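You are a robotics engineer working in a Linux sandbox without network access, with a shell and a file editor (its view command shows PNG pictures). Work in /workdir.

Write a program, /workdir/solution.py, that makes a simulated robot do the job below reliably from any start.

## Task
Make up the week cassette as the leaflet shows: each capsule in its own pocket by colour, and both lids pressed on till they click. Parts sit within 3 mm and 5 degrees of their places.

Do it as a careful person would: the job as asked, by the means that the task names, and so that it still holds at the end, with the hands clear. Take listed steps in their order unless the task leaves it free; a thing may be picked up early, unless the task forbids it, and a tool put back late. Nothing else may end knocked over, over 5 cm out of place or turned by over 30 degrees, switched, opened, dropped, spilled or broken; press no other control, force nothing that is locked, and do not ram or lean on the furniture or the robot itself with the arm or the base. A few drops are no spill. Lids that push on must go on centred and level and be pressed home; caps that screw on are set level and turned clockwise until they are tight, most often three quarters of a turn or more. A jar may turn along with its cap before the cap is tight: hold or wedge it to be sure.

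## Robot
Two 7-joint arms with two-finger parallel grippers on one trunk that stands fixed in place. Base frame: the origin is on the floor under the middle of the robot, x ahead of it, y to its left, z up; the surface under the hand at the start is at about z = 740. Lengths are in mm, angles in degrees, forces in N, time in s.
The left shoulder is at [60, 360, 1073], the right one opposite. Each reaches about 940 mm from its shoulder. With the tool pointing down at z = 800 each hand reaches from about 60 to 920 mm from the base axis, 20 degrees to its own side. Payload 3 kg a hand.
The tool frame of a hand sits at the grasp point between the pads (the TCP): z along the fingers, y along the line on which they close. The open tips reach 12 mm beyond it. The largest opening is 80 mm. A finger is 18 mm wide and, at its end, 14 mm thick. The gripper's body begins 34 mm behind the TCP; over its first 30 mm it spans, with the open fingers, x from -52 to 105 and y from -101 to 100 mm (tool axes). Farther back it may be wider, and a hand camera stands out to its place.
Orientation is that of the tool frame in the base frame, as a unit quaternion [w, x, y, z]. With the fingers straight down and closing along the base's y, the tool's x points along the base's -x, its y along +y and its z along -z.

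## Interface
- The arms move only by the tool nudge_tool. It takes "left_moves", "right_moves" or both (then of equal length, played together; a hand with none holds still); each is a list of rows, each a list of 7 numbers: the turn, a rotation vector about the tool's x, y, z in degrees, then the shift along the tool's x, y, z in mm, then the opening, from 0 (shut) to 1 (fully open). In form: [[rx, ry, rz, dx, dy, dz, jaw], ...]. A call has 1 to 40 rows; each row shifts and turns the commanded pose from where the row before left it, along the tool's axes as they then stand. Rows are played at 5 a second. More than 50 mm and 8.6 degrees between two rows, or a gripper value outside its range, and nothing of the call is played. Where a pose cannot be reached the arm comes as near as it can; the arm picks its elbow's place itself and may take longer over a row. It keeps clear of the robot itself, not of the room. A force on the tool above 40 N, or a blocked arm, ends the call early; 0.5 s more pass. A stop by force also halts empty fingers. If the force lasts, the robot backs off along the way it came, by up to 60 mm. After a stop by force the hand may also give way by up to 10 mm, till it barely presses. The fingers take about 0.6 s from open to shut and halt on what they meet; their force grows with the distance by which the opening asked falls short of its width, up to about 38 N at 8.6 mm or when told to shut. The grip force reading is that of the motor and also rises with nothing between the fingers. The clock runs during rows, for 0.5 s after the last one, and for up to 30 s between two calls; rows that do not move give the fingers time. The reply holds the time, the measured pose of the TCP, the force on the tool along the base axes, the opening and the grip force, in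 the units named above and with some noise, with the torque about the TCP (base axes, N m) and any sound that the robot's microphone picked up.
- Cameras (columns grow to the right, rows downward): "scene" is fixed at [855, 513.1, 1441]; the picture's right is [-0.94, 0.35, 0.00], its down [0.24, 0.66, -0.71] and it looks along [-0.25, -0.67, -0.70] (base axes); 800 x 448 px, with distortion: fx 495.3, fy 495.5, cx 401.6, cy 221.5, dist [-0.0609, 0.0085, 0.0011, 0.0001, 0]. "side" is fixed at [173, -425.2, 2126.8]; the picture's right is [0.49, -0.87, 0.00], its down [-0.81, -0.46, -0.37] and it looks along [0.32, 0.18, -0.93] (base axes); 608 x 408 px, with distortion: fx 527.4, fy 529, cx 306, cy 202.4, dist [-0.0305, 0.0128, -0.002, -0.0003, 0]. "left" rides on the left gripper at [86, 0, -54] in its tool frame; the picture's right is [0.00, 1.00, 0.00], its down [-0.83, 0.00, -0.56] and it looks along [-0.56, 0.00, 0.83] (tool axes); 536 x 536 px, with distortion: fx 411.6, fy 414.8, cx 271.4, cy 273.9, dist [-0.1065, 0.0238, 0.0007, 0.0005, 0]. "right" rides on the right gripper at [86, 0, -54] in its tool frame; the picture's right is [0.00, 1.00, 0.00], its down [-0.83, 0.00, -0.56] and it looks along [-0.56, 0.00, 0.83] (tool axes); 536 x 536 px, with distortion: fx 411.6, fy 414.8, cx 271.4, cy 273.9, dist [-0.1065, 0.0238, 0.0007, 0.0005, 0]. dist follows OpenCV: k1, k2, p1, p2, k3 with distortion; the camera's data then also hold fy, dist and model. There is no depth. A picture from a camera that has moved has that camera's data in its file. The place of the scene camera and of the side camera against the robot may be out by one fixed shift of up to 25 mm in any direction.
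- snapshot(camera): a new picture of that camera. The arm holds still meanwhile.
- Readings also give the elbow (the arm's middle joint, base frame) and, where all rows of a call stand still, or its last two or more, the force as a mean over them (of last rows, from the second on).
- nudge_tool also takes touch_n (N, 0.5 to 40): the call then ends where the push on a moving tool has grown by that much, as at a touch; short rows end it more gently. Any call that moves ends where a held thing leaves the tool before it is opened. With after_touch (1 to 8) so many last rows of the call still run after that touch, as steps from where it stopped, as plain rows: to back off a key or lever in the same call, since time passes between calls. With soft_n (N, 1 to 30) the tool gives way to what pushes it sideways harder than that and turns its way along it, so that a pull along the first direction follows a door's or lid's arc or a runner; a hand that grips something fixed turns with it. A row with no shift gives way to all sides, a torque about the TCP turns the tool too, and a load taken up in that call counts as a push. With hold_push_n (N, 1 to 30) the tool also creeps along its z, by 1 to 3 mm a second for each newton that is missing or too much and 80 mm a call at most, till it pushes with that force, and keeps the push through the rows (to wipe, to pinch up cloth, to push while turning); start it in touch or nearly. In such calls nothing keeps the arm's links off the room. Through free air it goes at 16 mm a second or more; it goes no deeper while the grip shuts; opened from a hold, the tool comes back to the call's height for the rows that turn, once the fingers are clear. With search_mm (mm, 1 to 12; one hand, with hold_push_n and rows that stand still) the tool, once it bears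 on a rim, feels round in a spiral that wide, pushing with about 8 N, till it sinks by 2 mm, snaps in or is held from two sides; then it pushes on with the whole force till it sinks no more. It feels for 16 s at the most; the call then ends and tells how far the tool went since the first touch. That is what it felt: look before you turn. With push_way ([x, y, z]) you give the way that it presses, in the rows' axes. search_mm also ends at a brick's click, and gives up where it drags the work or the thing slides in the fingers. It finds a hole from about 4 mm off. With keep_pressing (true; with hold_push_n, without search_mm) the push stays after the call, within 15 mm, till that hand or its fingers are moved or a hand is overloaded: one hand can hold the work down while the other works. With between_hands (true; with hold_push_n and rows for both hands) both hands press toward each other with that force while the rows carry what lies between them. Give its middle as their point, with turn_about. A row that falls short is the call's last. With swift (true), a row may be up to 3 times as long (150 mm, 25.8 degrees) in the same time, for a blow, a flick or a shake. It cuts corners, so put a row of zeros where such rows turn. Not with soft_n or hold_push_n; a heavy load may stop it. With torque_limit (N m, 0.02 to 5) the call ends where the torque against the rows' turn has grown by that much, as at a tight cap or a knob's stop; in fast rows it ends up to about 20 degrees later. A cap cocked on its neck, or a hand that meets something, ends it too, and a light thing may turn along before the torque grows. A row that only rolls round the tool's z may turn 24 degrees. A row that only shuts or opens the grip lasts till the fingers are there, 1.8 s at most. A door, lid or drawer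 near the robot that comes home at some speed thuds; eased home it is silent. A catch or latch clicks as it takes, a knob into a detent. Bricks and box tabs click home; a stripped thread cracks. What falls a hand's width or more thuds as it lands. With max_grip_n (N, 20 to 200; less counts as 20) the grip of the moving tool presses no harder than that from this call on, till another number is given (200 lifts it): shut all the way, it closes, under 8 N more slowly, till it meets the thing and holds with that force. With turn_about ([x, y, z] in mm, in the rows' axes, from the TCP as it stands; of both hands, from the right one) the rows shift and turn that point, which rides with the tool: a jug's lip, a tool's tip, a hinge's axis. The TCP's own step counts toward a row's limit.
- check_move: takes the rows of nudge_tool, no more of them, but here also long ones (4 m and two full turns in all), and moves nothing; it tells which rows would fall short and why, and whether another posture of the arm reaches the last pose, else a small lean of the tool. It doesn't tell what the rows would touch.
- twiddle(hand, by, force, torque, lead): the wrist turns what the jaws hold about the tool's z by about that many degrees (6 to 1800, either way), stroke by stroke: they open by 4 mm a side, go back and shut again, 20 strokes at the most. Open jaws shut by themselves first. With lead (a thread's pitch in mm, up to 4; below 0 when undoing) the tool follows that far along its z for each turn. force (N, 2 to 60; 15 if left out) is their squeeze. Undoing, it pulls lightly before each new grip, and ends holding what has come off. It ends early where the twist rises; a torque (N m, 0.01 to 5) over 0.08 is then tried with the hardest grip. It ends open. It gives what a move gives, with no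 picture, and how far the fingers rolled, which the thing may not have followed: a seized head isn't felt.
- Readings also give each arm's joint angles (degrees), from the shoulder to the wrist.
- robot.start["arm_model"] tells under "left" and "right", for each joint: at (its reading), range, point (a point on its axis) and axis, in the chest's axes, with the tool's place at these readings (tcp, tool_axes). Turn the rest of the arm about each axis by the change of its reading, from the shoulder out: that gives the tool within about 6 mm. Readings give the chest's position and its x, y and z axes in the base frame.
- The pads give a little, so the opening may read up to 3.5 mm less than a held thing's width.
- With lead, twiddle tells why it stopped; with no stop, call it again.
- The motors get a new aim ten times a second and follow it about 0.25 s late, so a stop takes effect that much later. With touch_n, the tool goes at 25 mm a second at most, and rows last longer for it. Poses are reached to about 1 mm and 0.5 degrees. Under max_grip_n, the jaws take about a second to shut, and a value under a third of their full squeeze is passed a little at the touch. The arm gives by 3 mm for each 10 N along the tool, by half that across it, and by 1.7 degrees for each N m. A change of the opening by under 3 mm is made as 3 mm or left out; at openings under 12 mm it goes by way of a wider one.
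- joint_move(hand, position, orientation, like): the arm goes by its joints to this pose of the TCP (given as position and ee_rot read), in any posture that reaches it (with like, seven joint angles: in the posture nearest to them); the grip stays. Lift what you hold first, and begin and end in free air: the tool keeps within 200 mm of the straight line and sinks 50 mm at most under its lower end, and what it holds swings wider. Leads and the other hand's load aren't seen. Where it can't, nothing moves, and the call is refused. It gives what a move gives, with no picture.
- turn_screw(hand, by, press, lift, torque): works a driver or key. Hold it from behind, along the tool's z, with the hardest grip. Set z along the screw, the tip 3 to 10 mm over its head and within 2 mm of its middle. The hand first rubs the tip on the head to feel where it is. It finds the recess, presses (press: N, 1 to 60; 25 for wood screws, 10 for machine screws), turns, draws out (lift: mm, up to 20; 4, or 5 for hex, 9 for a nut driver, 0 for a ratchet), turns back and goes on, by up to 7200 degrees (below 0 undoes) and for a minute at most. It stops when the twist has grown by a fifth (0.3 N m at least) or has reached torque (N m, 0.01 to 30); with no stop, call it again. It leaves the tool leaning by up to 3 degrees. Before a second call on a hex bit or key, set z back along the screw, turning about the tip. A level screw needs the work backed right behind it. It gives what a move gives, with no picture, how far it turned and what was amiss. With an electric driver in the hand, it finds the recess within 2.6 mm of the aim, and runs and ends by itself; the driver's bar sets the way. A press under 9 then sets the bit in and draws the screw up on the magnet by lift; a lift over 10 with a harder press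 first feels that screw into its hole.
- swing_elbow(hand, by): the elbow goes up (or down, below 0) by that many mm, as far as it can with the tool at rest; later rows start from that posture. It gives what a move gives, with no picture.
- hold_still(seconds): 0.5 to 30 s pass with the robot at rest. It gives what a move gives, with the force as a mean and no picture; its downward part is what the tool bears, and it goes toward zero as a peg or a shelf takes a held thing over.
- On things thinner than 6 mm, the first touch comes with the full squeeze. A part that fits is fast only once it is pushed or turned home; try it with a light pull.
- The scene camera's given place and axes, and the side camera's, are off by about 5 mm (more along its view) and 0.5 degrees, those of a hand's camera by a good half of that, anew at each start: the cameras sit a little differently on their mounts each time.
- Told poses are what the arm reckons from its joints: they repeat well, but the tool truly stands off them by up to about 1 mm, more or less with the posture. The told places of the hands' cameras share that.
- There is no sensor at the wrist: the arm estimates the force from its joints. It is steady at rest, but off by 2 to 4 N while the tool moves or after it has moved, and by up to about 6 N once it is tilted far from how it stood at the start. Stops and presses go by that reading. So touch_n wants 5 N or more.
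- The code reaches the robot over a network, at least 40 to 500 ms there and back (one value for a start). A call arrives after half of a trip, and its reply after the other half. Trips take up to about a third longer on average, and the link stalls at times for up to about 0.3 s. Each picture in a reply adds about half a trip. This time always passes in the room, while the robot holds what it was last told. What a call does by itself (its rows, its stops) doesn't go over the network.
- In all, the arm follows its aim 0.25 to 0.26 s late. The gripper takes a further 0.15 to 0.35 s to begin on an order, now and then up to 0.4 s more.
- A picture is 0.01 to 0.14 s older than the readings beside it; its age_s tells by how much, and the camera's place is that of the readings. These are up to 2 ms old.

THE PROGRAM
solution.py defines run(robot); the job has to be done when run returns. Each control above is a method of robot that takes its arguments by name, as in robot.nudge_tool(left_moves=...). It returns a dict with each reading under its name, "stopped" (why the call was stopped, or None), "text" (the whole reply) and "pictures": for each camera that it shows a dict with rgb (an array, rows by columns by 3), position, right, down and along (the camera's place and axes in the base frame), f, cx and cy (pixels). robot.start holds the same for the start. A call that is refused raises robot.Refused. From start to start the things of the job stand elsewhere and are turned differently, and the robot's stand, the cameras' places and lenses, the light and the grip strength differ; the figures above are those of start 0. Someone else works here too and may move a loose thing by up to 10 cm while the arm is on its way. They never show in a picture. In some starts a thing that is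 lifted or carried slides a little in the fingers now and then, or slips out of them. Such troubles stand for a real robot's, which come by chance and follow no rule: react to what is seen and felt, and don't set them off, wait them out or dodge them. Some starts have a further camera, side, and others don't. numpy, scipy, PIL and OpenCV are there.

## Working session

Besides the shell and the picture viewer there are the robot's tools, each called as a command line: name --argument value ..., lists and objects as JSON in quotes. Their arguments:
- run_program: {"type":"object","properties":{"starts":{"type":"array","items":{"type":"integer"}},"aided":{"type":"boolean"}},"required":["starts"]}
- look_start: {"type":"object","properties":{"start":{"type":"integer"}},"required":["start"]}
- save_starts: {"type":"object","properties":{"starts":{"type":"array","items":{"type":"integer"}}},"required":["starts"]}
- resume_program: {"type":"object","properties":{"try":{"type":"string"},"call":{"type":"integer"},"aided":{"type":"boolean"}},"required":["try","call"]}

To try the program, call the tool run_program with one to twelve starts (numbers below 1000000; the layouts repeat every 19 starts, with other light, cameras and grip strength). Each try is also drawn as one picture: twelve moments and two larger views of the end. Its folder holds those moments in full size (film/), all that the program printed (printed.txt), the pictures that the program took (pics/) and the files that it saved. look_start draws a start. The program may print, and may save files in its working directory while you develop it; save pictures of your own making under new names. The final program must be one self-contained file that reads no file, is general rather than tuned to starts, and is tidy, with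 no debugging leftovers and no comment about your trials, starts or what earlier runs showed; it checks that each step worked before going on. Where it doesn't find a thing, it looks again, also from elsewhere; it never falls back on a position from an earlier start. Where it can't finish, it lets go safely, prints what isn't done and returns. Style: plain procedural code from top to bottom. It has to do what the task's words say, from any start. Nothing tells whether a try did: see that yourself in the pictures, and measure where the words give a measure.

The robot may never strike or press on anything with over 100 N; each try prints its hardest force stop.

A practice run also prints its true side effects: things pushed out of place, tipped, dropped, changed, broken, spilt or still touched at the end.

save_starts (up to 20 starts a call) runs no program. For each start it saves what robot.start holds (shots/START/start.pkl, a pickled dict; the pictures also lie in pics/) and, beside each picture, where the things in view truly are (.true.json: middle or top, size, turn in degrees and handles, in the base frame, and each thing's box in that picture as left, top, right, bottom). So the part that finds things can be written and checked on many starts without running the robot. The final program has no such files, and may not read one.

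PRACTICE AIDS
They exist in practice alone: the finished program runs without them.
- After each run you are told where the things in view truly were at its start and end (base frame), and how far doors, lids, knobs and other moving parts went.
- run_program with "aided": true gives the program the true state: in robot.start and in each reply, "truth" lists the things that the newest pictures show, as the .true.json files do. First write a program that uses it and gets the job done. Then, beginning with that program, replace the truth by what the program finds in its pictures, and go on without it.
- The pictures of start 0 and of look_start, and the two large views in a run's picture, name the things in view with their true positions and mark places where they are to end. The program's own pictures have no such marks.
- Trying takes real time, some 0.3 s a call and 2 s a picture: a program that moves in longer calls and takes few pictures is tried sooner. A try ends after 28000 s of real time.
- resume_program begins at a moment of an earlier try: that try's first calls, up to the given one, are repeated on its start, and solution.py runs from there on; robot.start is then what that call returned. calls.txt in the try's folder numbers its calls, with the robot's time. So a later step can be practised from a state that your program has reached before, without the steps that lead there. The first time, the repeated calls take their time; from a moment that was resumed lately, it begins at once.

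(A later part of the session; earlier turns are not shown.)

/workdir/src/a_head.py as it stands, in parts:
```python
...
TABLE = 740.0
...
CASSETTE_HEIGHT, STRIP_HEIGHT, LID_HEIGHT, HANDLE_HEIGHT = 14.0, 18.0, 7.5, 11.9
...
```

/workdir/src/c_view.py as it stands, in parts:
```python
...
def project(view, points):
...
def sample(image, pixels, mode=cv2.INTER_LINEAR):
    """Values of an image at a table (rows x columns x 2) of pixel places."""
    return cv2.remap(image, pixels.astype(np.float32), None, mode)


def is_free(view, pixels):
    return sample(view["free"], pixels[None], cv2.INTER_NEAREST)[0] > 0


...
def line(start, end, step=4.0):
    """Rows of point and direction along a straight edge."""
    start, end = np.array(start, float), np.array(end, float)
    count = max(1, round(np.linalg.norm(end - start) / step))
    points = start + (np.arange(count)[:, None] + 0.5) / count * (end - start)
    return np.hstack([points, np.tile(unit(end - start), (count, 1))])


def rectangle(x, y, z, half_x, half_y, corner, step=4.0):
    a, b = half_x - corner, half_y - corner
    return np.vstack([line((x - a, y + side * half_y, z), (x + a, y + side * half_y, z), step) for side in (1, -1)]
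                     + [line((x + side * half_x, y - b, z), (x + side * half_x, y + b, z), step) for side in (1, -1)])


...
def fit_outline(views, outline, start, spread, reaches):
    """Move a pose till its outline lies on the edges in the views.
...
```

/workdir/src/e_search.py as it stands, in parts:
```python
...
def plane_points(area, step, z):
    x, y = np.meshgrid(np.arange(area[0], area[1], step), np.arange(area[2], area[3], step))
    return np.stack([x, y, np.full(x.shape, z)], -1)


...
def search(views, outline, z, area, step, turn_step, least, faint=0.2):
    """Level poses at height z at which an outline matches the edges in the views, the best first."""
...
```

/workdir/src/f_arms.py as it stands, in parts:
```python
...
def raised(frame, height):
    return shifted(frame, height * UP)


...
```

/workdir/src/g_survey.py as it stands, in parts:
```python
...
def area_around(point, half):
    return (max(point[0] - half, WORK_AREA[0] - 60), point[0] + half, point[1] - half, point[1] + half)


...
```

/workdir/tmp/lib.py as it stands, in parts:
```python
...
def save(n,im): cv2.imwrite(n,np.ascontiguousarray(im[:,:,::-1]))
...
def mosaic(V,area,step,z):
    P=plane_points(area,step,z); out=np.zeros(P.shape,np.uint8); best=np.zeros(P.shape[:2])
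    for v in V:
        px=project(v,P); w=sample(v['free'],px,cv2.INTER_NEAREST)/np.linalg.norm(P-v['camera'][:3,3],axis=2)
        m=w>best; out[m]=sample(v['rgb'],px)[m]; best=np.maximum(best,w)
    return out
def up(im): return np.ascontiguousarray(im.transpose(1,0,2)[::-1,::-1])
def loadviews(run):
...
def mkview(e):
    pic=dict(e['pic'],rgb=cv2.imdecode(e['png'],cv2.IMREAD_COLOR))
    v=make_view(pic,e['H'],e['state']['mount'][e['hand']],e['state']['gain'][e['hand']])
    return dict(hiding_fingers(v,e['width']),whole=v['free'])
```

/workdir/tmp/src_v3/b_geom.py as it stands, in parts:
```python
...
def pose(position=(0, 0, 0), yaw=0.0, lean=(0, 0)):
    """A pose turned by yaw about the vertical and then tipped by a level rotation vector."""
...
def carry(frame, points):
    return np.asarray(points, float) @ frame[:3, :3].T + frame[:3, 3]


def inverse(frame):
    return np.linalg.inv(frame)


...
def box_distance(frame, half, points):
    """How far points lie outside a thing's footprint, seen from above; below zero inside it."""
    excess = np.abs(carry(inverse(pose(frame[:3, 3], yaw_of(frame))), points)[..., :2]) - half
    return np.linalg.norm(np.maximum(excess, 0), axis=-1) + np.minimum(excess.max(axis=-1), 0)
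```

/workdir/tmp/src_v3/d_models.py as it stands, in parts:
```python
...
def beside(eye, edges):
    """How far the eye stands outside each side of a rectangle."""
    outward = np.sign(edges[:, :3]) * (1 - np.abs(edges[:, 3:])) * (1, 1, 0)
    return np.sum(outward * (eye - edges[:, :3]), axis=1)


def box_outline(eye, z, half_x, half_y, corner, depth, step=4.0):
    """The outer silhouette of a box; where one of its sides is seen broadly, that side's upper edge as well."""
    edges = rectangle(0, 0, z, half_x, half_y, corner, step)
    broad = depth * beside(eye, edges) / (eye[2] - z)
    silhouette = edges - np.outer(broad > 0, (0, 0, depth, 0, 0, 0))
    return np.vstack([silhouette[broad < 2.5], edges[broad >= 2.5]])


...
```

run_program --starts '[0,1,2,3,4,8,9,16,17]' --aided true

```text
start 0: the program ran to its end; ended at 418 s after 228 calls; force stops 0; side effects: none; picture: runs/017_start0/film.png
truly, at the start (base frame, mm): week cassette middle [663.0, -188.0, 747.0], turned -128.0 degrees; morning strip middle [565.0, -492.0, 753.0], turned -83.0 degrees; moringa capsule middle [553.0, 101.0, 749.0], turned 134.0 degrees; beetroot capsule middle [709.0, 102.0, 749.0], turned 7.0 degrees; moringa capsule middle [426.0, -62.0, 745.0], turned 52.0 degrees; beetroot capsule middle [709.0, 36.0, 749.0], turned 118.0 degrees; moringa capsule middle [516.0, -32.0, 745.0], turned -88.0 degrees; calcium capsule middle [769.0, 102.0, 749.0], turned -7.0 degrees; calcium capsule middle [762.0, 9.0, 749.0], turned 123.0 degrees; evening strip middle [633.0, -484.0, 753.0], turned -83.0 degrees; black seed capsule middle [628.0, 186.0, 749.0], turned 77.0 degrees; calcium capsule middle [746.0, 199.0, 749.0], turned 0.0 degrees; black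 seed capsule middle [649.0, 103.0, 749.0], turned -7.0 degrees; beetroot capsule middle [710.0, 152.0, 749.0], turned -7.0 degrees; black seed capsule middle [652.0, 35.0, 749.0], turned 5.0 degrees; moringa capsule middle [584.0, 172.0, 749.0], turned 109.0 degrees
truly, at the end (base frame, mm): week cassette middle [663.0, -188.0, 747.0], turned -128.0 degrees; morning strip middle [705.0, -203.0, 763.0], turned -151.0 degrees; moringa capsule middle [553.0, 101.0, 749.0], turned 134.0 degrees; beetroot capsule middle [709.0, 102.0, 749.0], turned 7.0 degrees; moringa capsule middle [307.0, -147.0, 745.0], turned -46.0 degrees; beetroot capsule middle [709.0, 36.0, 749.0], turned 118.0 degrees; moringa capsule middle [516.0, -32.0, 745.0], turned -88.0 degrees; calcium capsule middle [769.0, 102.0, 749.0], turned -7.0 degrees; calcium capsule middle [762.0, 9.0, 749.0], turned 123.0 degrees; evening strip middle [548.0, -476.0, 756.0], turned -116.0 degrees; black seed capsule middle [628.0, 186.0, 749.0], turned 77.0 degrees; calcium capsule middle [746.0, 199.0, 749.0], turned 0.0 degrees; black seed capsule middle [649.0, 103.0, 749.0], turned -7.0 degrees; beetroot capsule middle [710.0, 152.0, 749.0], turned -7.0 degrees; black seed capsule middle [652.0, 35.0, 749.0], turned 5.0 degrees; moringa capsule middle [584.0, 172.0, 749.0], turned 109.0 degrees
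Not done: collected

start 1: the program ran to its end; ended at 344 s after 226 calls; force stops 0; side effects: none; picture: runs/017_start1/film.png
truly, at the start (base frame, mm): week cassette middle [618.0, -96.0, 747.0], turned 158.0 degrees; morning strip middle [423.0, -302.0, 749.0], turned -106.0 degrees; moringa capsule middle [578.0, 199.0, 749.0], turned 128.0 degrees; beetroot capsule middle [700.0, 223.0, 749.0], turned 10.0 degrees; moringa capsule middle [576.0, 146.0, 749.0], turned 6.0 degrees; beetroot capsule middle [702.0, 173.0, 749.0], turned 10.0 degrees; moringa capsule middle [480.0, 161.0, 745.0], turned 169.0 degrees; calcium capsule middle [760.0, 225.0, 749.0], turned -4.0 degrees; calcium capsule middle [768.0, 154.0, 749.0], turned 46.0 degrees; evening strip middle [640.0, -367.0, 753.0], turned -88.0 degrees; black seed capsule middle [638.0, 270.0, 749.0], turned -4.0 degrees; calcium capsule middle [722.0, 313.0, 749.0], turned 172.0 degrees; black seed capsule middle [652.0, 221.0, 749.0], turned 113.0 degrees; beetroot capsule middle [697.0, 272.0, 749.0], turned -4.0 degrees; black seed capsule middle [642.0, 170.0, 749.0], turned -4.0 degrees; moringa capsule middle [402.0, 120.0, 745.0], turned -68.0 degrees
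truly, at the end (base frame, mm): week cassette middle [618.0, -96.0, 747.0], turned 158.0 degrees; morning strip middle [611.0, -125.0, 755.0], turned 158.0 degrees; moringa capsule middle [578.0, 199.0, 749.0], turned 128.0 degrees; beetroot capsule middle [700.0, 223.0, 749.0], turned 10.0 degrees; moringa capsule middle [576.0, 146.0, 749.0], turned 6.0 degrees; beetroot capsule middle [702.0, 173.0, 749.0], turned 10.0 degrees; moringa capsule middle [480.0, 161.0, 745.0], turned 169.0 degrees; calcium capsule middle [760.0, 225.0, 749.0], turned -4.0 degrees; calcium capsule middle [768.0, 154.0, 749.0], turned 46.0 degrees; evening strip middle [643.0, -3.0, 749.0], turned 162.0 degrees; black seed capsule middle [638.0, 270.0, 749.0], turned -4.0 degrees; calcium capsule middle [722.0, 313.0, 749.0], turned 172.0 degrees; black seed capsule middle [652.0, 221.0, 749.0], turned 113.0 degrees; beetroot capsule middle [697.0, 272.0, 749.0], turned -4.0 degrees; black seed capsule middle [642.0, 170.0, 749.0], turned -4.0 degrees; moringa capsule middle [402.0, 120.0, 745.0], turned -68.0 degrees
Not done: collected

start 2: the program ran to its end; ended at 379 s after 250 calls; force stops 0; side effects: none; picture: runs/017_start2/film.png
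truly, at the start (base frame, mm): week cassette middle [681.0, -155.0, 747.0], turned -66.0 degrees; morning strip middle [429.0, -335.0, 749.0], turned 106.0 degrees; moringa capsule middle [476.0, 53.0, 745.0], turned 43.0 degrees; beetroot capsule middle [687.0, 172.0, 749.0], turned 12.0 degrees; moringa capsule middle [586.0, 115.0, 749.0], turned -21.0 degrees; beetroot capsule middle [705.0, 109.0, 749.0], turned 104.0 degrees; moringa capsule middle [606.0, 46.0, 749.0], turned -77.0 degrees; calcium capsule middle [747.0, 177.0, 749.0], turned -2.0 degrees; calcium capsule middle [768.0, 109.0, 749.0], turned -179.0 degrees; evening strip middle [631.0, -421.0, 753.0], turned -90.0 degrees; black seed capsule middle [623.0, 216.0, 749.0], turned -2.0 degrees; calcium capsule middle [718.0, 262.0, 749.0], turned 94.0 degrees; black seed capsule middle [639.0, 166.0, 749.0], turned -105.0 degrees; beetroot capsule middle [683.0, 222.0, 749.0], turned -2.0 degrees; black seed capsule middle [632.0, 117.0, 749.0], turned -2.0 degrees; moringa capsule middle [556.0, 177.0, 749.0], turned -173.0 degrees
truly, at the end (base frame, mm): week cassette middle [682.0, -155.0, 747.0], turned -66.0 degrees; morning strip middle [708.0, -140.0, 755.0], turned -66.0 degrees; moringa capsule middle [476.0, 53.0, 745.0], turned 43.0 degrees; beetroot capsule middle [687.0, 172.0, 749.0], turned 12.0 degrees; moringa capsule middle [586.0, 115.0, 749.0], turned -21.0 degrees; beetroot capsule middle [705.0, 109.0, 749.0], turned 104.0 degrees; moringa capsule middle [606.0, 46.0, 749.0], turned -77.0 degrees; calcium capsule middle [747.0, 177.0, 749.0], turned -2.0 degrees; calcium capsule middle [768.0, 109.0, 749.0], turned -179.0 degrees; evening strip middle [653.0,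 -164.0, 755.0], turned -66.0 degrees; black seed capsule middle [623.0, 216.0, 749.0], turned -2.0 degrees; calcium capsule middle [718.0, 262.0, 749.0], turned 94.0 degrees; black seed capsule middle [639.0, 166.0, 749.0], turned -105.0 degrees; beetroot capsule middle [683.0, 222.0, 749.0], turned -2.0 degrees; black seed capsule middle [632.0, 117.0, 749.0], turned -2.0 degrees; moringa capsule middle [556.0, 177.0, 749.0], turned -173.0 degrees
Not done: collected

start 3: the program ran to its end; ended at 390 s after 222 calls; force stops 0; side effects: none; picture: runs/017_start3/film.png
truly, at the start (base frame, mm): week cassette middle [643.0, -177.0, 747.0], turned -100.0 degrees; morning strip middle [441.0, -377.0, 749.0], turned 88.0 degrees; moringa capsule middle [580.0, 119.0, 749.0], turned 0.0 degrees; beetroot capsule middle [700.0, 120.0, 749.0], turned 7.0 degrees; moringa capsule middle [486.0, 113.0, 745.0], turned -13.0 degrees; beetroot capsule middle [724.0, 69.0, 749.0], turned -59.0 degrees; moringa capsule middle [500.0, 13.0, 745.0], turned 49.0 degrees; calcium capsule middle [760.0, 120.0, 749.0], turned -7.0 degrees; calcium capsule middle [760.0, 70.0, 749.0], turned 7.0 degrees; evening strip middle [637.0, -501.0, 753.0], turned -92.0 degrees; black seed capsule middle [639.0, 169.0, 749.0], turned -7.0 degrees; calcium capsule middle [744.0, 176.0, 749.0], turned 156.0 degrees; black seed capsule middle [640.0, 119.0, 749.0], turned -7.0 degrees; beetroot capsule middle [683.0, 152.0, 749.0], turned -159.0 degrees; black seed capsule middle [655.0, 86.0, 749.0], turned 133.0 degrees; moringa capsule middle [602.0, 199.0, 749.0], turned -97.0 degrees
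truly, at the end (base frame, mm): week cassette middle [643.0, -177.0, 747.0], turned -100.0 degrees; morning strip middle [613.0, -177.0, 763.0], turned 65.0 degrees; moringa capsule middle [580.0, 119.0, 749.0], turned 0.0 degrees; beetroot capsule middle [700.0, 120.0, 749.0], turned 7.0 degrees; moringa capsule middle [486.0, 113.0, 745.0], turned -13.0 degrees; beetroot capsule middle [724.0, 69.0, 749.0], turned -59.0 degrees; moringa capsule middle [500.0, 13.0, 745.0], turned 49.0 degrees; calcium capsule middle [760.0, 120.0, 749.0], turned -7.0 degrees; calcium capsule middle [760.0, 70.0, 749.0], turned 7.0 degrees; evening strip middle [489.0, -415.0, 753.0], turned -72.0 degrees; black seed capsule middle [639.0, 169.0, 749.0], turned -7.0 degrees; calcium capsule middle [744.0, 176.0, 749.0], turned 156.0 degrees; black seed capsule middle [640.0, 119.0, 749.0], turned -7.0 degrees; beetroot capsule middle [683.0, 152.0, 749.0], turned -159.0 degrees; black seed capsule middle [655.0, 86.0, 749.0], turned 133.0 degrees; moringa capsule middle [602.0, 199.0, 749.0], turned -97.0 degrees
Not done: collected

start 4: the program ran to its end; ended at 331 s after 226 calls; force stops 0; side effects: none; picture: runs/017_start4/film.png
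truly, at the start (base frame, mm): week cassette middle [656.0, -113.0, 747.0], turned 163.0 degrees; morning strip middle [561.0, -366.0, 753.0], turned -92.0 degrees; moringa capsule middle [456.0, 232.0, 745.0], turned 48.0 degrees; beetroot capsule middle [707.0, 206.0, 749.0], turned 7.0 degrees; moringa capsule middle [500.0, 143.0, 745.0], turned 148.0 degrees; beetroot capsule middle [706.0, 156.0, 749.0], turned 7.0 degrees; moringa capsule middle [498.0, 67.0, 745.0], turned -4.0 degrees; calcium capsule middle [785.0, 202.0, 749.0], turned 31.0 degrees; calcium capsule middle [773.0, 117.0, 749.0], turned -45.0 degrees; evening strip middle [629.0, -369.0, 753.0], turned -92.0 degrees; black seed capsule middle [647.0, 290.0, 749.0], turned 56.0 degrees; calcium capsule middle [739.0, 291.0, 749.0], turned -86.0 degrees; black seed capsule middle [669.0, 194.0, 749.0], turned 133.0 degrees; beetroot capsule middle [707.0, 256.0, 749.0], turned -7.0 degrees; black seed capsule middle [646.0, 156.0, 749.0], turned -7.0 degrees; moringa capsule middle [498.0, 284.0, 745.0], turned 59.0 degrees
truly, at the end (base frame, mm): week cassette middle [656.0, -113.0, 747.0], turned 163.0 degrees; morning strip middle [650.0, -143.0, 755.0], turned 162.0 degrees; moringa capsule middle [456.0, 232.0, 745.0], turned 48.0 degrees; beetroot capsule middle [707.0, 206.0, 749.0], turned 7.0 degrees; moringa capsule middle [500.0, 143.0, 745.0], turned 148.0 degrees; beetroot capsule middle [706.0, 156.0, 749.0], turned 7.0 degrees; moringa capsule middle [498.0, 67.0, 745.0], turned -4.0 degrees; calcium capsule middle [785.0, 202.0, 749.0], turned 31.0 degrees; calcium capsule middle [773.0, 117.0, 749.0], turned -45.0 degrees; evening strip middle [646.0, -82.0, 762.0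], turned 166.0 degrees; black seed capsule middle [647.0, 290.0, 749.0], turned 56.0 degrees; calcium capsule middle [739.0, 291.0, 749.0], turned -86.0 degrees; black seed capsule middle [669.0, 194.0, 749.0], turned 133.0 degrees; beetroot capsule middle [707.0, 256.0, 749.0], turned -7.0 degrees; black seed capsule middle [646.0, 156.0, 749.0], turned -7.0 degrees; moringa capsule middle [498.0, 284.0, 745.0], turned 59.0 degrees
Not done: collected

start 8: the program ran to its end; ended at 337 s after 239 calls; force stops 0; side effects: none; picture: runs/017_start8/film.png
truly, at the start (base frame, mm): week cassette middle [600.0, -214.0, 747.0], turned 176.0 degrees; morning strip middle [550.0, -454.0, 753.0], turned -98.0 degrees; moringa capsule middle [559.0, 145.0, 749.0], turned 125.0 degrees; beetroot capsule middle [695.0, 150.0, 749.0], turned 7.0 degrees; moringa capsule middle [465.0, 19.0, 745.0], turned -69.0 degrees; beetroot capsule middle [695.0, 100.0, 749.0], turned 7.0 degrees; moringa capsule middle [508.0, -10.0, 745.0], turned 85.0 degrees; calcium capsule middle [721.0, 125.0, 749.0], turned 178.0 degrees; calcium capsule middle [755.0, 100.0, 749.0], turned 7.0 degrees; evening strip middle [618.0, -464.0, 753.0], turned -98.0 degrees; black seed capsule middle [625.0, 243.0, 749.0], turned 147.0 degrees; calcium capsule middle [779.0, 244.0, 750.0], turned -73.0 degrees; black seed capsule middle [623.0, 175.0, 749.0], turned -130.0 degrees; beetroot capsule middle [695.0, 200.0, 749.0], turned -7.0 degrees; black seed capsule middle [635.0, 100.0, 749.0], turned -7.0 degrees; moringa capsule middle [552.0, 244.0, 750.0], turned 73.0 degrees
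truly, at the end (base frame, mm): week cassette middle [600.0, -214.0, 747.0], turned 176.0 degrees; morning strip middle [602.0, -245.0, 755.0], turned 176.0 degrees; moringa capsule middle [559.0, 145.0, 749.0], turned 125.0 degrees; beetroot capsule middle [695.0, 150.0, 749.0], turned 7.0 degrees; moringa capsule middle [465.0, 19.0, 745.0], turned -69.0 degrees; beetroot capsule middle [695.0, 100.0, 749.0], turned 7.0 degrees; moringa capsule middle [508.0, -10.0, 745.0], turned 85.0 degrees; calcium capsule middle [721.0, 125.0, 749.0], turned 178.0 degrees; calcium capsule middle [755.0, 100.0, 749.0], turned 7.0 degrees; evening strip middle [607.0, -185.0, 755.0], turned 176.0 degrees; black seed capsule middle [625.0, 243.0, 749.0], turned 147.0 degrees; calcium capsule middle [779.0, 244.0, 750.0], turned -73.0 degrees; black seed capsule middle [623.0, 175.0, 749.0], turned -130.0 degrees; beetroot capsule middle [695.0, 200.0, 749.0], turned -7.0 degrees; black seed capsule middle [635.0, 100.0, 749.0], turned -7.0 degrees; moringa capsule middle [552.0, 244.0, 750.0], turned 73.0 degrees
Not done: collected

start 9: the program ran to its end; ended at 357 s after 213 calls; force stops 0; side effects: none; picture: runs/017_start9/film.png
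truly, at the start (base frame, mm): week cassette middle [616.0, -265.0, 747.0], turned -92.0 degrees; morning strip middle [594.0, -558.0, 753.0], turned -92.0 degrees; moringa capsule middle [484.0, 97.0, 745.0], turned -78.0 degrees; beetroot capsule middle [695.0, 100.0, 749.0], turned 7.0 degrees; moringa capsule middle [558.0, 34.0, 749.0], turned 146.0 degrees; beetroot capsule middle [701.0, 63.0, 749.0], turned 164.0 degrees; moringa capsule middle [567.0, -44.0, 749.0], turned 172.0 degrees; calcium capsule middle [776.0, 122.0, 749.0], turned -160.0 degrees; calcium capsule middle [757.0, 28.0, 749.0], turned 121.0 degrees; evening strip middle [650.0, -569.0, 753.0], turned -89.0 degrees; black seed capsule middle [627.0, 217.0, 745.0], turned -2.0 degrees; calcium capsule middle [753.0, 193.0, 749.0], turned 37.0 degrees; black seed capsule middle [670.0, 156.0, 749.0], turned 143.0 degrees; beetroot capsule middle [699.0, 199.0, 749.0], turned 166.0 degrees; black seed capsule middle [612.0, 41.0, 749.0], turned -168.0 degrees; moringa capsule middle [437.0, 127.0, 745.0], turned 151.0 degrees
truly, at the end (base frame, mm): week cassette middle [616.0, -265.0, 747.0], turned -92.0 degrees; morning strip middle [567.0, -268.0, 763.0], turned -100.0 degrees; moringa capsule middle [484.0, 97.0, 745.0], turned -78.0 degrees; beetroot capsule middle [695.0, 100.0, 749.0], turned 7.0 degrees; moringa capsule middle [558.0, 34.0, 749.0], turned 146.0 degrees; beetroot capsule middle [701.0, 63.0, 749.0], turned 164.0 degrees; moringa capsule middle [567.0, -44.0, 749.0], turned 172.0 degrees; calcium capsule middle [776.0, 122.0, 749.0], turned -160.0 degrees; calcium capsule middle [757.0, 28.0, 749.0], turned 121.0 degrees; evening strip middle [542.0, -564.0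, 754.0], turned -97.0 degrees; black seed capsule middle [627.0, 217.0, 745.0], turned -2.0 degrees; calcium capsule middle [753.0, 193.0, 749.0], turned 37.0 degrees; black seed capsule middle [670.0, 156.0, 749.0], turned 143.0 degrees; beetroot capsule middle [699.0, 199.0, 749.0], turned 166.0 degrees; black seed capsule middle [612.0, 41.0, 749.0], turned -168.0 degrees; moringa capsule middle [437.0, 127.0, 745.0], turned 151.0 degrees
Not done: collected

start 16: the program ran to its end; ended at 325 s after 233 calls; force stops 0; side effects: none; picture: runs/017_start16/film.png
truly, at the start (base frame, mm): week cassette middle [643.0, -121.0, 747.0], turned 83.0 degrees; morning strip middle [438.0, -298.0, 749.0], turned 115.0 degrees; moringa capsule middle [552.0, 220.0, 749.0], turned 80.0 degrees; beetroot capsule middle [690.0, 182.0, 749.0], turned -74.0 degrees; moringa capsule middle [470.0, 65.0, 745.0], turned 30.0 degrees; beetroot capsule middle [712.0, 129.0, 749.0], turned -33.0 degrees; moringa capsule middle [509.0, 65.0, 745.0], turned 91.0 degrees; calcium capsule middle [766.0, 191.0, 749.0], turned -9.0 degrees; calcium capsule middle [766.0, 108.0, 749.0], turned 68.0 degrees; evening strip middle [631.0, -371.0, 753.0], turned -90.0 degrees; black seed capsule middle [648.0, 245.0, 749.0], turned -9.0 degrees; calcium capsule middle [759.0, 258.0, 749.0], turned 154.0 degrees; black seed capsule middle [646.0, 195.0, 749.0], turned -9.0 degrees; beetroot capsule middle [687.0, 232.0, 749.0], turned -22.0 degrees; black seed capsule middle [644.0, 145.0, 749.0], turned -9.0 degrees; moringa capsule middle [466.0, 166.0, 745.0], turned -49.0 degrees
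truly, at the end (base frame, mm): week cassette middle [643.0, -121.0, 747.0], turned 83.0 degrees; morning strip middle [613.0, -120.0, 755.0], turned 83.0 degrees; moringa capsule middle [552.0, 220.0, 749.0], turned 80.0 degrees; beetroot capsule middle [690.0, 182.0, 749.0], turned -74.0 degrees; moringa capsule middle [470.0, 65.0, 745.0], turned 30.0 degrees; beetroot capsule middle [712.0, 129.0, 749.0], turned -33.0 degrees; moringa capsule middle [509.0, 65.0, 745.0], turned 91.0 degrees; calcium capsule middle [766.0, 191.0, 749.0], turned -9.0 degrees; calcium capsule middle [766.0, 108.0, 749.0], turned 68.0 degrees; evening strip middle [653.0, -142.0, 765.0], turned -107.0 degrees; black seed capsule middle [648.0, 245.0, 749.0], turned -9.0 degrees; calcium capsule middle [759.0, 258.0, 749.0], turned 154.0 degrees; black seed capsule middle [646.0, 195.0, 749.0], turned -9.0 degrees; beetroot capsule middle [687.0, 232.0, 749.0], turned -22.0 degrees; black seed capsule middle [644.0, 145.0, 749.0], turned -9.0 degrees; moringa capsule middle [466.0, 166.0, 745.0], turned -49.0 degrees
Not done: collected

start 17: the program ran to its end; ended at 452 s after 282 calls; force stops 0; side effects: none; picture: runs/017_start17/film.png
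truly, at the start (base frame, mm): week cassette middle [708.0, -140.0, 747.0], turned -179.0 degrees; morning strip middle [510.0, -499.0, 749.0], turned 101.0 degrees; moringa capsule middle [603.0, 177.0, 749.0], turned 97.0 degrees; beetroot capsule middle [742.0, 165.0, 749.0], turned 4.0 degrees; moringa capsule middle [476.0, 78.0, 745.0], turned -145.0 degrees; beetroot capsule middle [739.0, 134.0, 749.0], turned 9.0 degrees; moringa capsule middle [595.0, 48.0, 749.0], turned -55.0 degrees; calcium capsule middle [802.0, 162.0, 749.0], turned -10.0 degrees; calcium capsule middle [799.0, 112.0, 749.0], turned 4.0 degrees; evening strip middle [692.0, -415.0, 753.0], turned -93.0 degrees; black seed capsule middle [665.0, 260.0, 749.0], turned 18.0 degrees; calcium capsule middle [804.0, 212.0, 749.0], turned -3.0 degrees; black seed capsule middle [682.0, 167.0, 749.0], turned -10.0 degrees; beetroot capsule middle [722.0, 235.0, 749.0], turned -58.0 degrees; black seed capsule middle [679.0, 117.0, 749.0], turned -10.0 degrees; moringa capsule middle [565.0, 268.0, 746.0], turned -145.0 degrees
truly, at the end (base frame, mm): week cassette middle [707.0, -140.0, 747.0], turned -179.0 degrees; morning strip middle [711.0, -171.0, 755.0], turned -179.0 degrees; moringa capsule middle [603.0, 177.0, 749.0], turned 97.0 degrees; beetroot capsule middle [742.0, 165.0, 749.0], turned 4.0 degrees; moringa capsule middle [476.0, 78.0, 745.0], turned -145.0 degrees; beetroot capsule middle [739.0, 134.0, 749.0], turned 9.0 degrees; moringa capsule middle [595.0, 48.0, 749.0], turned -55.0 degrees; calcium capsule middle [802.0, 162.0, 749.0], turned -10.0 degrees; calcium capsule middle [799.0, 112.0, 749.0], turned 4.0 degrees; evening strip middle [710.0, -110.0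, 755.0], turned -179.0 degrees; black seed capsule middle [665.0, 260.0, 749.0], turned 18.0 degrees; calcium capsule middle [804.0, 212.0, 749.0], turned -3.0 degrees; black seed capsule middle [682.0, 167.0, 749.0], turned -10.0 degrees; beetroot capsule middle [722.0, 235.0, 749.0], turned -58.0 degrees; black seed capsule middle [679.0, 117.0, 749.0], turned -10.0 degrees; moringa capsule middle [565.0, 268.0, 746.0], turned -145.0 degrees
Not done: collected
```

```bash
cd /workdir
cat > tmp/g3.py <<'E'
exec(open('/workdir/tmp/lib.py').read())
import re
def dropset(s):
    E=loadviews('017_start%d'%s); L=open(f'/workdir/runs/017_start{s}/log.txt').read()
    first=int(re.search(r'SURVEY\n\s+#(\d+)',L).group(1))
    return E,first,L
if __name__=='__main__':
  ims=[]
  for s in (0,1,2,3,4,8,9,16,17):
    E,first,L=dropset(s); V=[mkview(E[n]) for n in range(first,first+9)]
    m=up(mosaic(V,(330,830,-660,40),1.25,755)); ims.append((255*(m/255.)**.8).astype(np.uint8))
    print(s,first,len(E),'MISHAP' in L,re.findall(r'DROP (.*)',L))
  save('/workdir/tmp/o.png',np.vstack([np.hstack(ims[i:i+3]) for i in (0,3,6)]))
E
python3 tmp/g3.py
```

```text
0 29 63 False ['strip (705.4 -205.7 787.0 y29.5 l-0.0,0.0)', 'strip (519.8 -465.3 815.0 y66.3 l-26.1,-59.5)', 'lid (421.1 -129.0 795.0 y69.1 l-0.0,0.0)', 'lid (418.1 -418.6 795.0 y60.2 l0.0,0.0)']
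1 32 62 False ['strip (633.2 -37.1 787.0 y-2.7 l0.0,-0.0)', 'lid (613.5 -164.1 795.0 y148.6 l-0.0,-0.0)']
2 37 67 False ['lid (744.8 -149.2 795.0 y112.4 l0.0,-0.0)', 'lid (645.6 -165.1 795.0 y105.2 l-0.0,-0.0)']
3 29 63 False ['strip (614.8 -172.6 787.0 y64.8 l0.0,0.0)', 'strip (477.3 -432.1 815.0 y105.2 l17.1,-62.7)', 'lid (446.8 -153.7 795.0 y82.5 l-0.0,0.0)', 'lid (435.1 -407.5 795.0 y59.2 l-0.0,0.0)']
4 41 64 False ['strip (639.1 -86.7 787.0 y-13.9 l0.0,0.0)', 'lid (428.9 -98.8 795.0 y63.7 l-0.0,0.0)', 'lid (636.3 -185.7 795.0 y-20.6 l-0.0,-0.0)']
8 44 65 False ['lid (607.6 -250.1 795.0 y6.2 l0.0,0.0)', 'lid (622.5 -141.4 795.0 y6.9 l0.0,-0.0)']
9 38 61 False ['strip (566.4 -270.2 787.0 y79.9 l0.0,0.0)', 'strip (584.2 -570.3 815.0 y84.7 l6.0,64.7)', 'lid (443.2 -510.9 795.0 y-32.2 l0.0,-0.0)']
16 41 64 False ['strip (647.6 -144.3 787.0 y70.0 l-0.0,0.0)', 'lid (430.1 -65.0 795.0 y93.9 l0.0,0.0)', 'lid (569.3 -115.2 795.0 y90.7 l0.0,0.0)']
17 50 78 True ['lid (699.2 -63.4 795.0 y-3.4 l-0.0,-0.0)']
```

View /workdir/tmp/o.png

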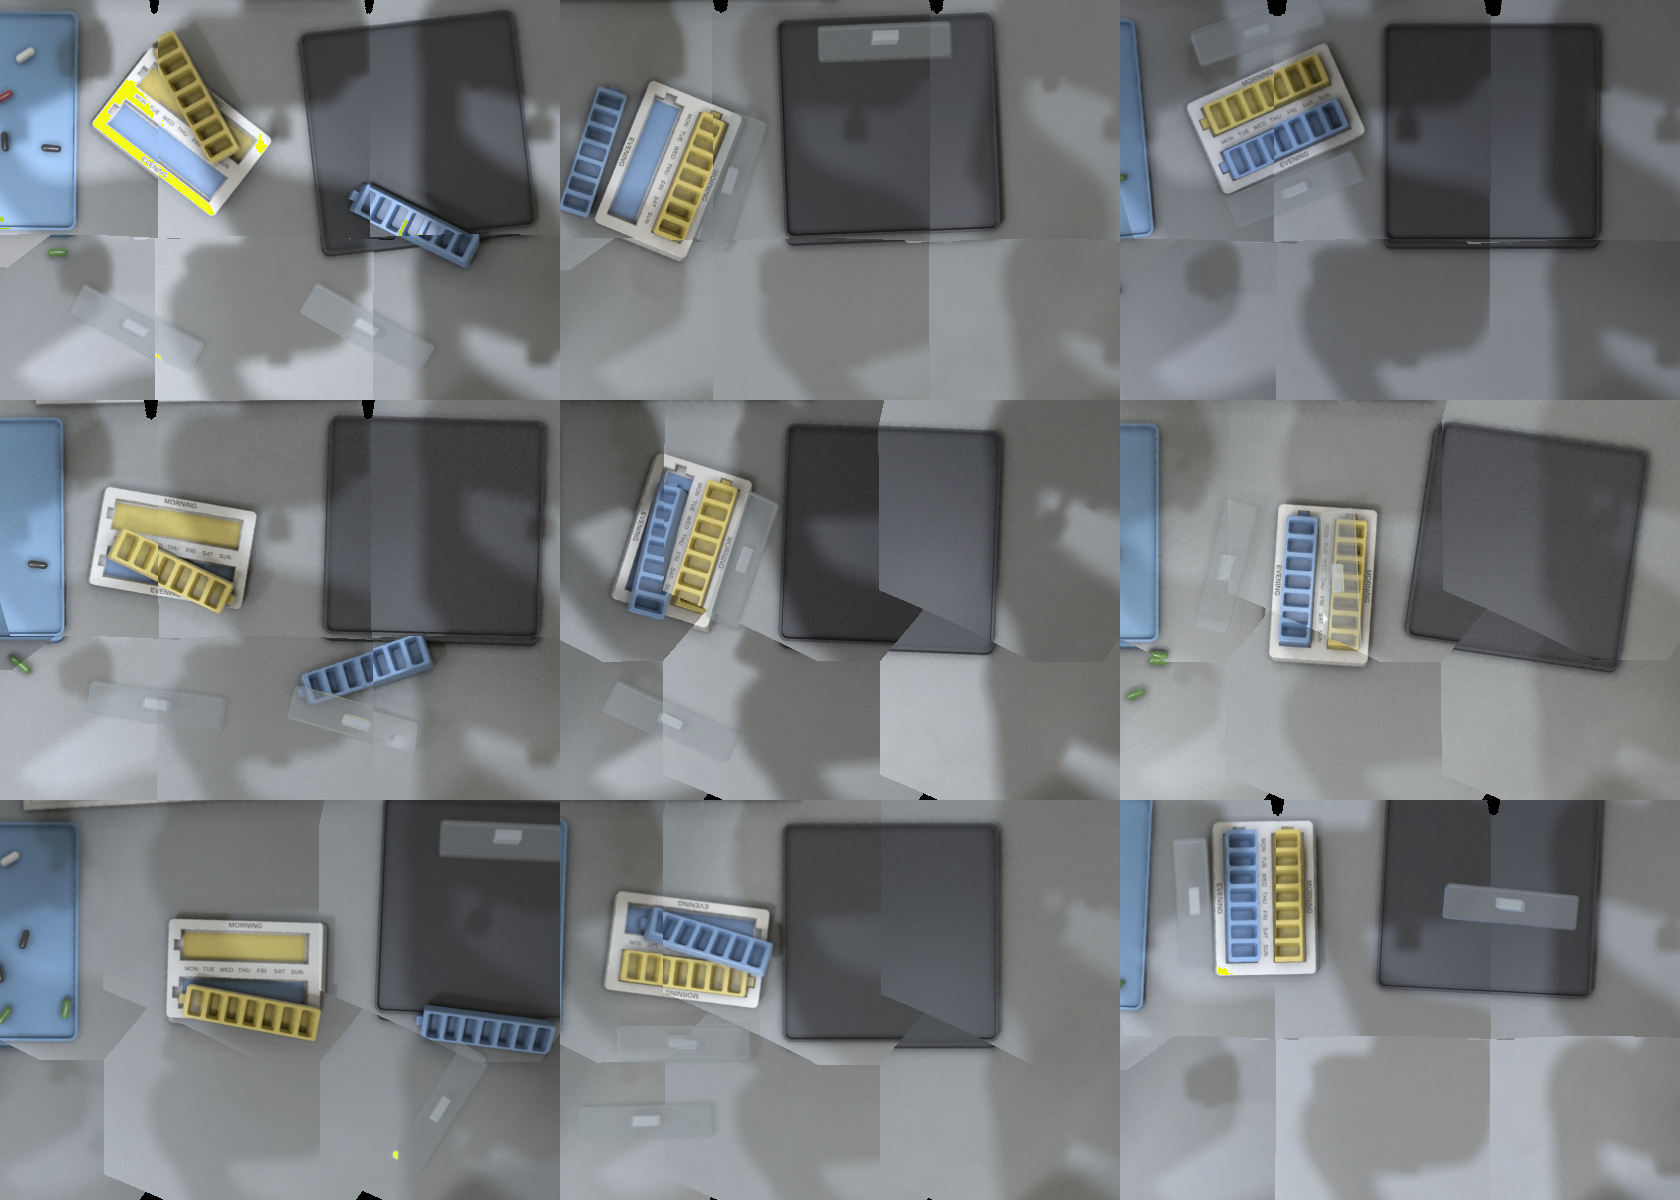

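```bash
cd /workdir && cat > tmp/g4.py <<'E'
__name__='x'; exec(open('/workdir/tmp/g3.py').read())
def handle_outline(eye):
    return box_outline(eye, HANDLE_HEIGHT, 16, 6, 1.5, HANDLE_HEIGHT, 2.0)

def pale_spots(view, area, z):
    points = plane_points(area, 1.5, z)
    pixels = project(view, points)
    pale = np.log(sample(view["rgb"], pixels).min(axis=2) + 8)
    hidden = 1.0 - sample(view["free"], pixels, cv2.INTER_NEAREST).astype(np.float32)
    best, yaws = np.zeros(pale.shape, np.float32), np.zeros(pale.shape)
    cells = plane_points((-27, 28, -27, 28), 1.5, 0)
    for yaw in range(0, 180, 10):
        means = []
        for place, half in (((0, 0, 0), (12, 3.5)), ((0, 12.5, 0), (12, 1.5)), ((0, -12.5, 0), (12, 1.5)), ((23, 0, 0), (2, 4)), ((-23, 0, 0), (2, 4))):
            kernel = np.float32(box_distance(pose(yaw=yaw) @ pose(place), half, cells) < 0)
            means.append(cv2.filter2D(pale + (10 if means else -10) * hidden, -1, kernel / kernel.sum()))
        score = means[0] - np.max(means[1:], axis=0)
        yaws[score > best] = yaw
        best = np.maximum(best, score)
    peaks = np.argwhere((best > 0.02) & (best == cv2.dilate(best, np.ones((9, 9), np.uint8))))
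    peaks = sorted(map(tuple, peaks), key=lambda cell: -best[cell])
    return [(pose(points[cell], yaws[cell]), best[cell]) for cell in peaks]

def seen_area(view):
    eye = view["camera"][:3, 3]
    middle = eye + view["camera"][:3, 2] * (TABLE - eye[2]) / view["camera"][2, 2]
    return area_around(middle, 0.85 * (eye[2] - TABLE))

if sys.argv[1:]:
  ims=[]
  for s in (0,1,2,3,4,8,9,16,17):
    E,first,L=dropset(s); V=[mkview(E[n]) for n in range(first,first+9)]
    m=mosaic(V,(330,830,-660,40),1.25,760); m=(255*(np.clip(m,0,250)/255.)**.8).astype(np.uint8); t=time.time(); n=0
    for v in V:
        for T,sc in pale_spots(v,seen_area(v),760):
            n+=1; a,b=(carry(T,[(-14,0,0),(14,0,0)])[:,:2]-(330,-660))/1.25
            cv2.line(m,tuple(a.astype(int)),tuple(b.astype(int)),(255,0,0) if sc>.1 else (255,0,255) if sc>.05 else (0,0,255),1)
    print(s,n,round(time.time()-t,1)); ims.append(up(m))
  save('/workdir/tmp/o.png',np.vstack([np.hstack(ims[i:i+3]) for i in (0,3,6)]))
E
python3 tmp/g4.py 1
```

```text
0 428 4.5
1 440 4.3
2 456 4.2
3 519 4.2
4 412 4.2
8 349 4.1
9 365 4.3
16 397 4.3
17 419 4.3
```

View /workdir/tmp/o.png

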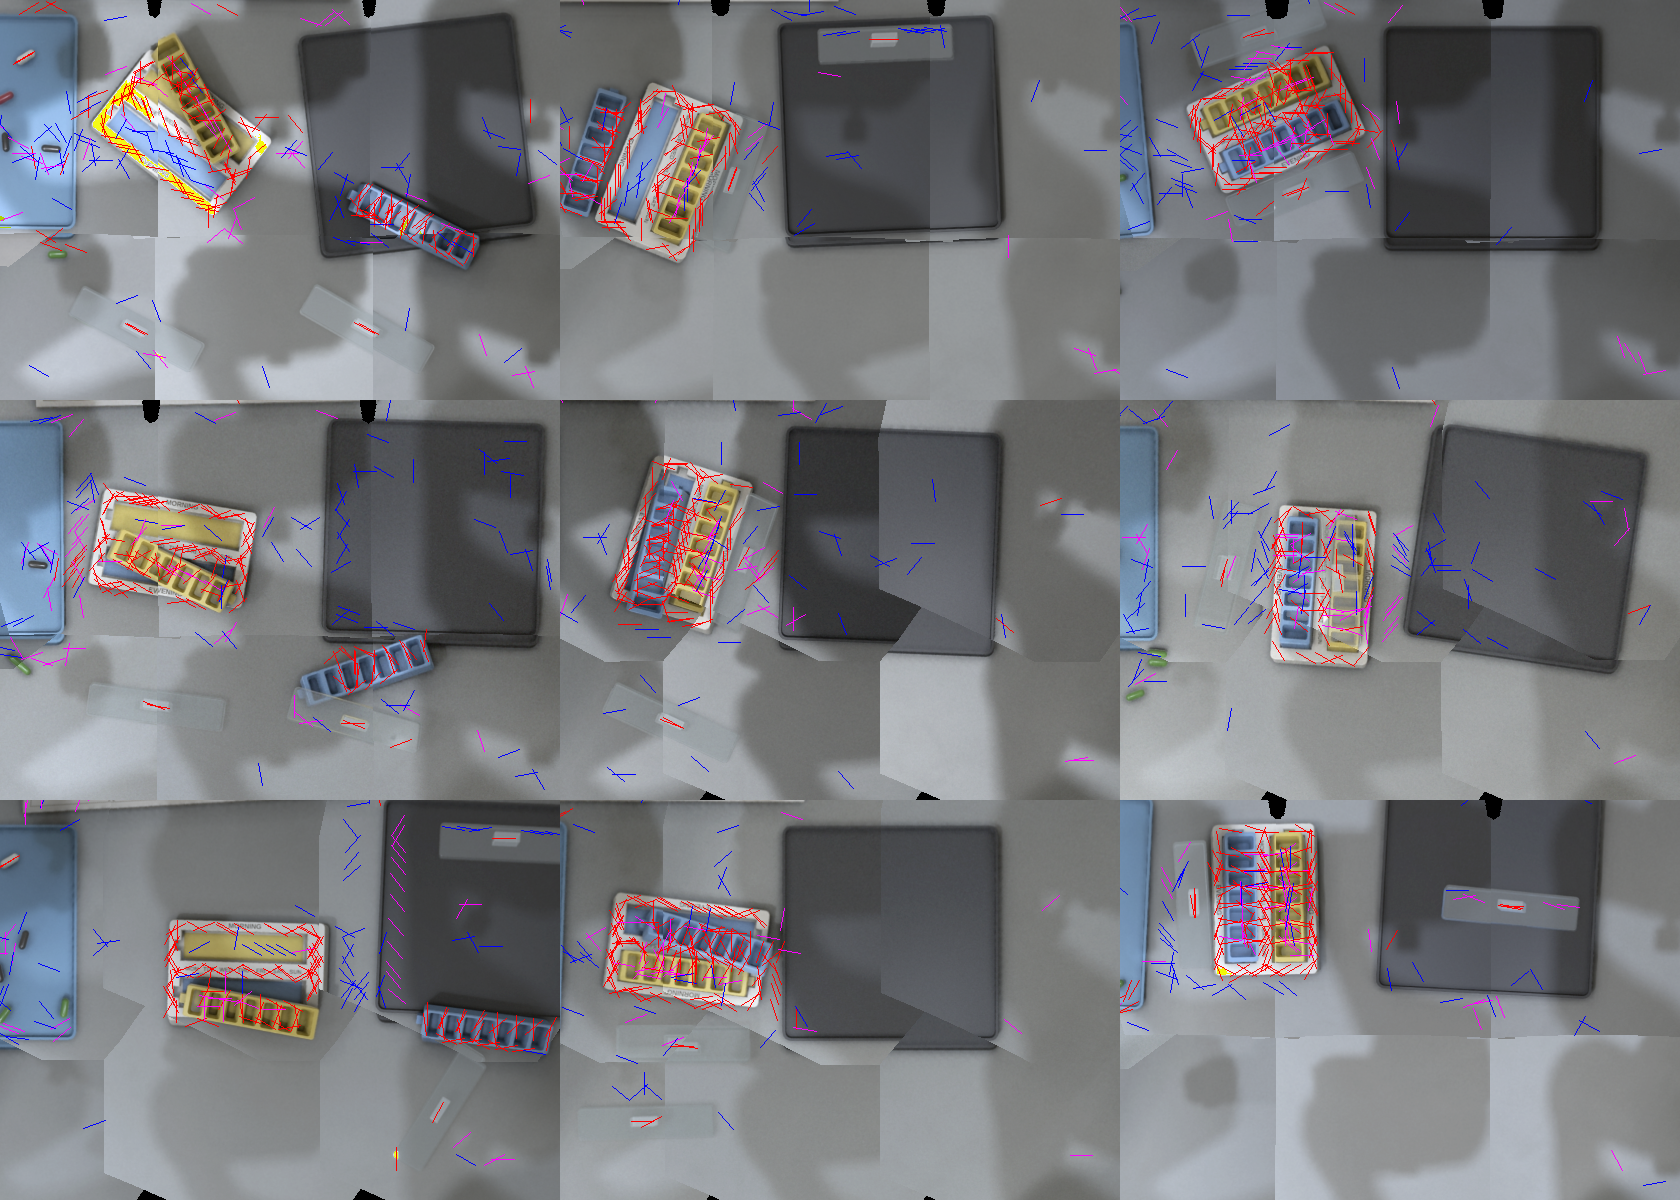

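```bash
cd /workdir && cat > tmp/g4.py <<'E'
__name__='x'; exec(open('/workdir/tmp/g3.py').read())
def silhouette(eye, z, half_x, half_y, corner, depth, step):
    edges = rectangle(0, 0, z, half_x, half_y, corner, step)
    edges[beside(eye, edges) > 0, 2] -= depth
    return edges

def handle_outline(eye):
    return silhouette(eye, HANDLE_HEIGHT, 16, 6, 1.5, HANDLE_HEIGHT, 2.0)

def paleness(view, lid):
    edges = handle_outline(carry(inverse(lid), view["camera"][:3, 3]))
    outward = np.sign(edges[:, :3]) * (1 - np.abs(edges[:, 3:])) * (1, 1, 0)
    inner, outer = (project(view, carry(lid, edges[:, :3] + step * outward)) for step in (-1.6, 1.6))
    if not is_free(view, outer).all():
        return None
    inside, outside = (sample(view["rgb"], pixels[None])[0] for pixels in (inner, outer))
    rise = np.log(inside.min(axis=1) / outside.min(axis=1))
    sat = np.median(np.log(inside.max(axis=1)/inside.min(axis=1)))
    return min(np.percentile(rise[(outward == way).all(axis=1)], 30) for way in np.unique(outward, axis=0)), sat

def seen_area(view):
    eye = view["camera"][:3, 3]
    middle = eye + view["camera"][:3, 2] * (TABLE - eye[2]) / view["camera"][2, 2]
    return area_around(middle, 0.85 * (eye[2] - TABLE))

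def handles(view):
    out=[]
    G=search([view], lambda eye: rectangle(0,0,0,17,7.5,3,1.5), 760, seen_area(view), 1.5, 10, 0.15, 0.1)
    for k,g in enumerate(G[:150]):
        f,share,_=fit_outline([view],handle_outline,raised(g,-6),(4,4,0.1,0.1,0.1,10),(4,2.5,1.5))
        p=paleness(view,f)
        if p and p[0]>0.0: out.append((f,share,p,k))
    return out,len(G)

if sys.argv[1:]:
  ims=[]
  for s in (0,1,2,3,4,8,9,16,17):
    E,first,L=dropset(s); V=[mkview(E[n]) for n in range(first,first+9)]
    m=mosaic(V,(330,830,-660,40),1.25,760); m=(255*(np.clip(m,0,250)/255.)**.8).astype(np.uint8); t=time.time(); n=0; N=0; txt=''
    for v in V:
        H,c=handles(v); N+=c
        for T,share,(sc,sat),k in H:
            n+=1; a,b=(carry(T,[(-14,0,0),(14,0,0)])[:,:2]-(330,-660))/1.25
            cv2.line(m,tuple(a.astype(int)),tuple(b.astype(int)),(255,0,0) if sc>.1 else (255,0,255) if sc>.05 else (0,0,255),1)
            if sc>.04: txt+=' [%d %d s%.2f p%.2f c%.2f #%d]'%(*T[:2,3],share,sc,sat,k)
    print(s,N,n,round(time.time()-t,1),txt); ims.append(up(m))
  save('/workdir/tmp/o.png',np.vstack([np.hstack(ims[i:i+3]) for i in (0,3,6)]))
E
python3 tmp/g4.py 1 | cut -c1-900
```

```text
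0 1470 26 5.7 
1 1284 22 5.0  [779 -365 s0.50 p0.18 c0.06 #0] [780 -364 s0.50 p0.12 c0.07 #3] [603 -176 s0.78 p0.09 c0.07 #54] [934 38 s0.97 p0.27 c0.04 #112]
2 1538 19 5.4  [592 -182 s0.42 p0.05 c0.14 #64]
3 1536 16 5.3  [425 -403 s0.89 p0.12 c0.08 #11]
4 1571 26 5.3  [628 -191 s0.92 p0.18 c0.08 #13] [628 -193 s0.53 p0.04 c0.07 #73]
8 1180 10 4.8  [622 -233 s0.69 p0.12 c0.06 #32]
9 1157 16 4.7  [442 -510 s0.64 p0.15 c0.10 #7] [780 -592 s0.56 p0.17 c0.09 #6]
16 1319 15 4.6  [427 -66 s0.69 p0.08 c0.09 #8]
17 1278 15 4.5  [696 -450 s0.61 p0.22 c0.11 #2] [696 -450 s0.75 p0.20 c0.15 #0] [697 -450 s0.50 p0.24 c0.14 #9] [701 -52 s0.83 p0.14 c0.11 #15]
```

```bash
cd /workdir && cat > tmp/g5.py <<'E'
import sys; sys.argv=sys.argv[:1]; exec(open('/workdir/tmp/g4.py').read())
ims=[]
for s,p in ((0,(421,-129)),(0,(418,-418)),(2,(790,-135)),(2,(592,-182)),(8,(622,-233)),(16,(530,-112)),(3,(425,-403)),(1,(603,-176))):
    E,first,L=dropset(s); V=[mkview(E[n]) for n in range(first,first+9)]; row=[]
    for v in sorted(V,key=lambda v:np.linalg.norm(v['camera'][:2,3]-p)):
        c=project(v,np.array([(*p,756.)]))
        if not is_free(v,c)[0] or len(row)>=2: continue
        im=cv2.getRectSubPix(v['rgb'],(100,100),tuple(map(float,c[0]))); m=np.median(im)
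        im=np.clip((np.log(im/m)*250+128),0,255).astype(np.uint8); row.append(cv2.resize(im,(300,300),interpolation=cv2.INTER_CUBIC)[::-1,::-1])
    ims.append(np.hstack(row+[np.zeros((300,300,3),np.uint8)]*(2-len(row))))
save('/workdir/tmp/o.png',np.vstack([np.hstack(ims[i:i+2]) for i in (0,2,4,6)]))
E
python3 tmp/g5.py
```

```text
(no output)
```

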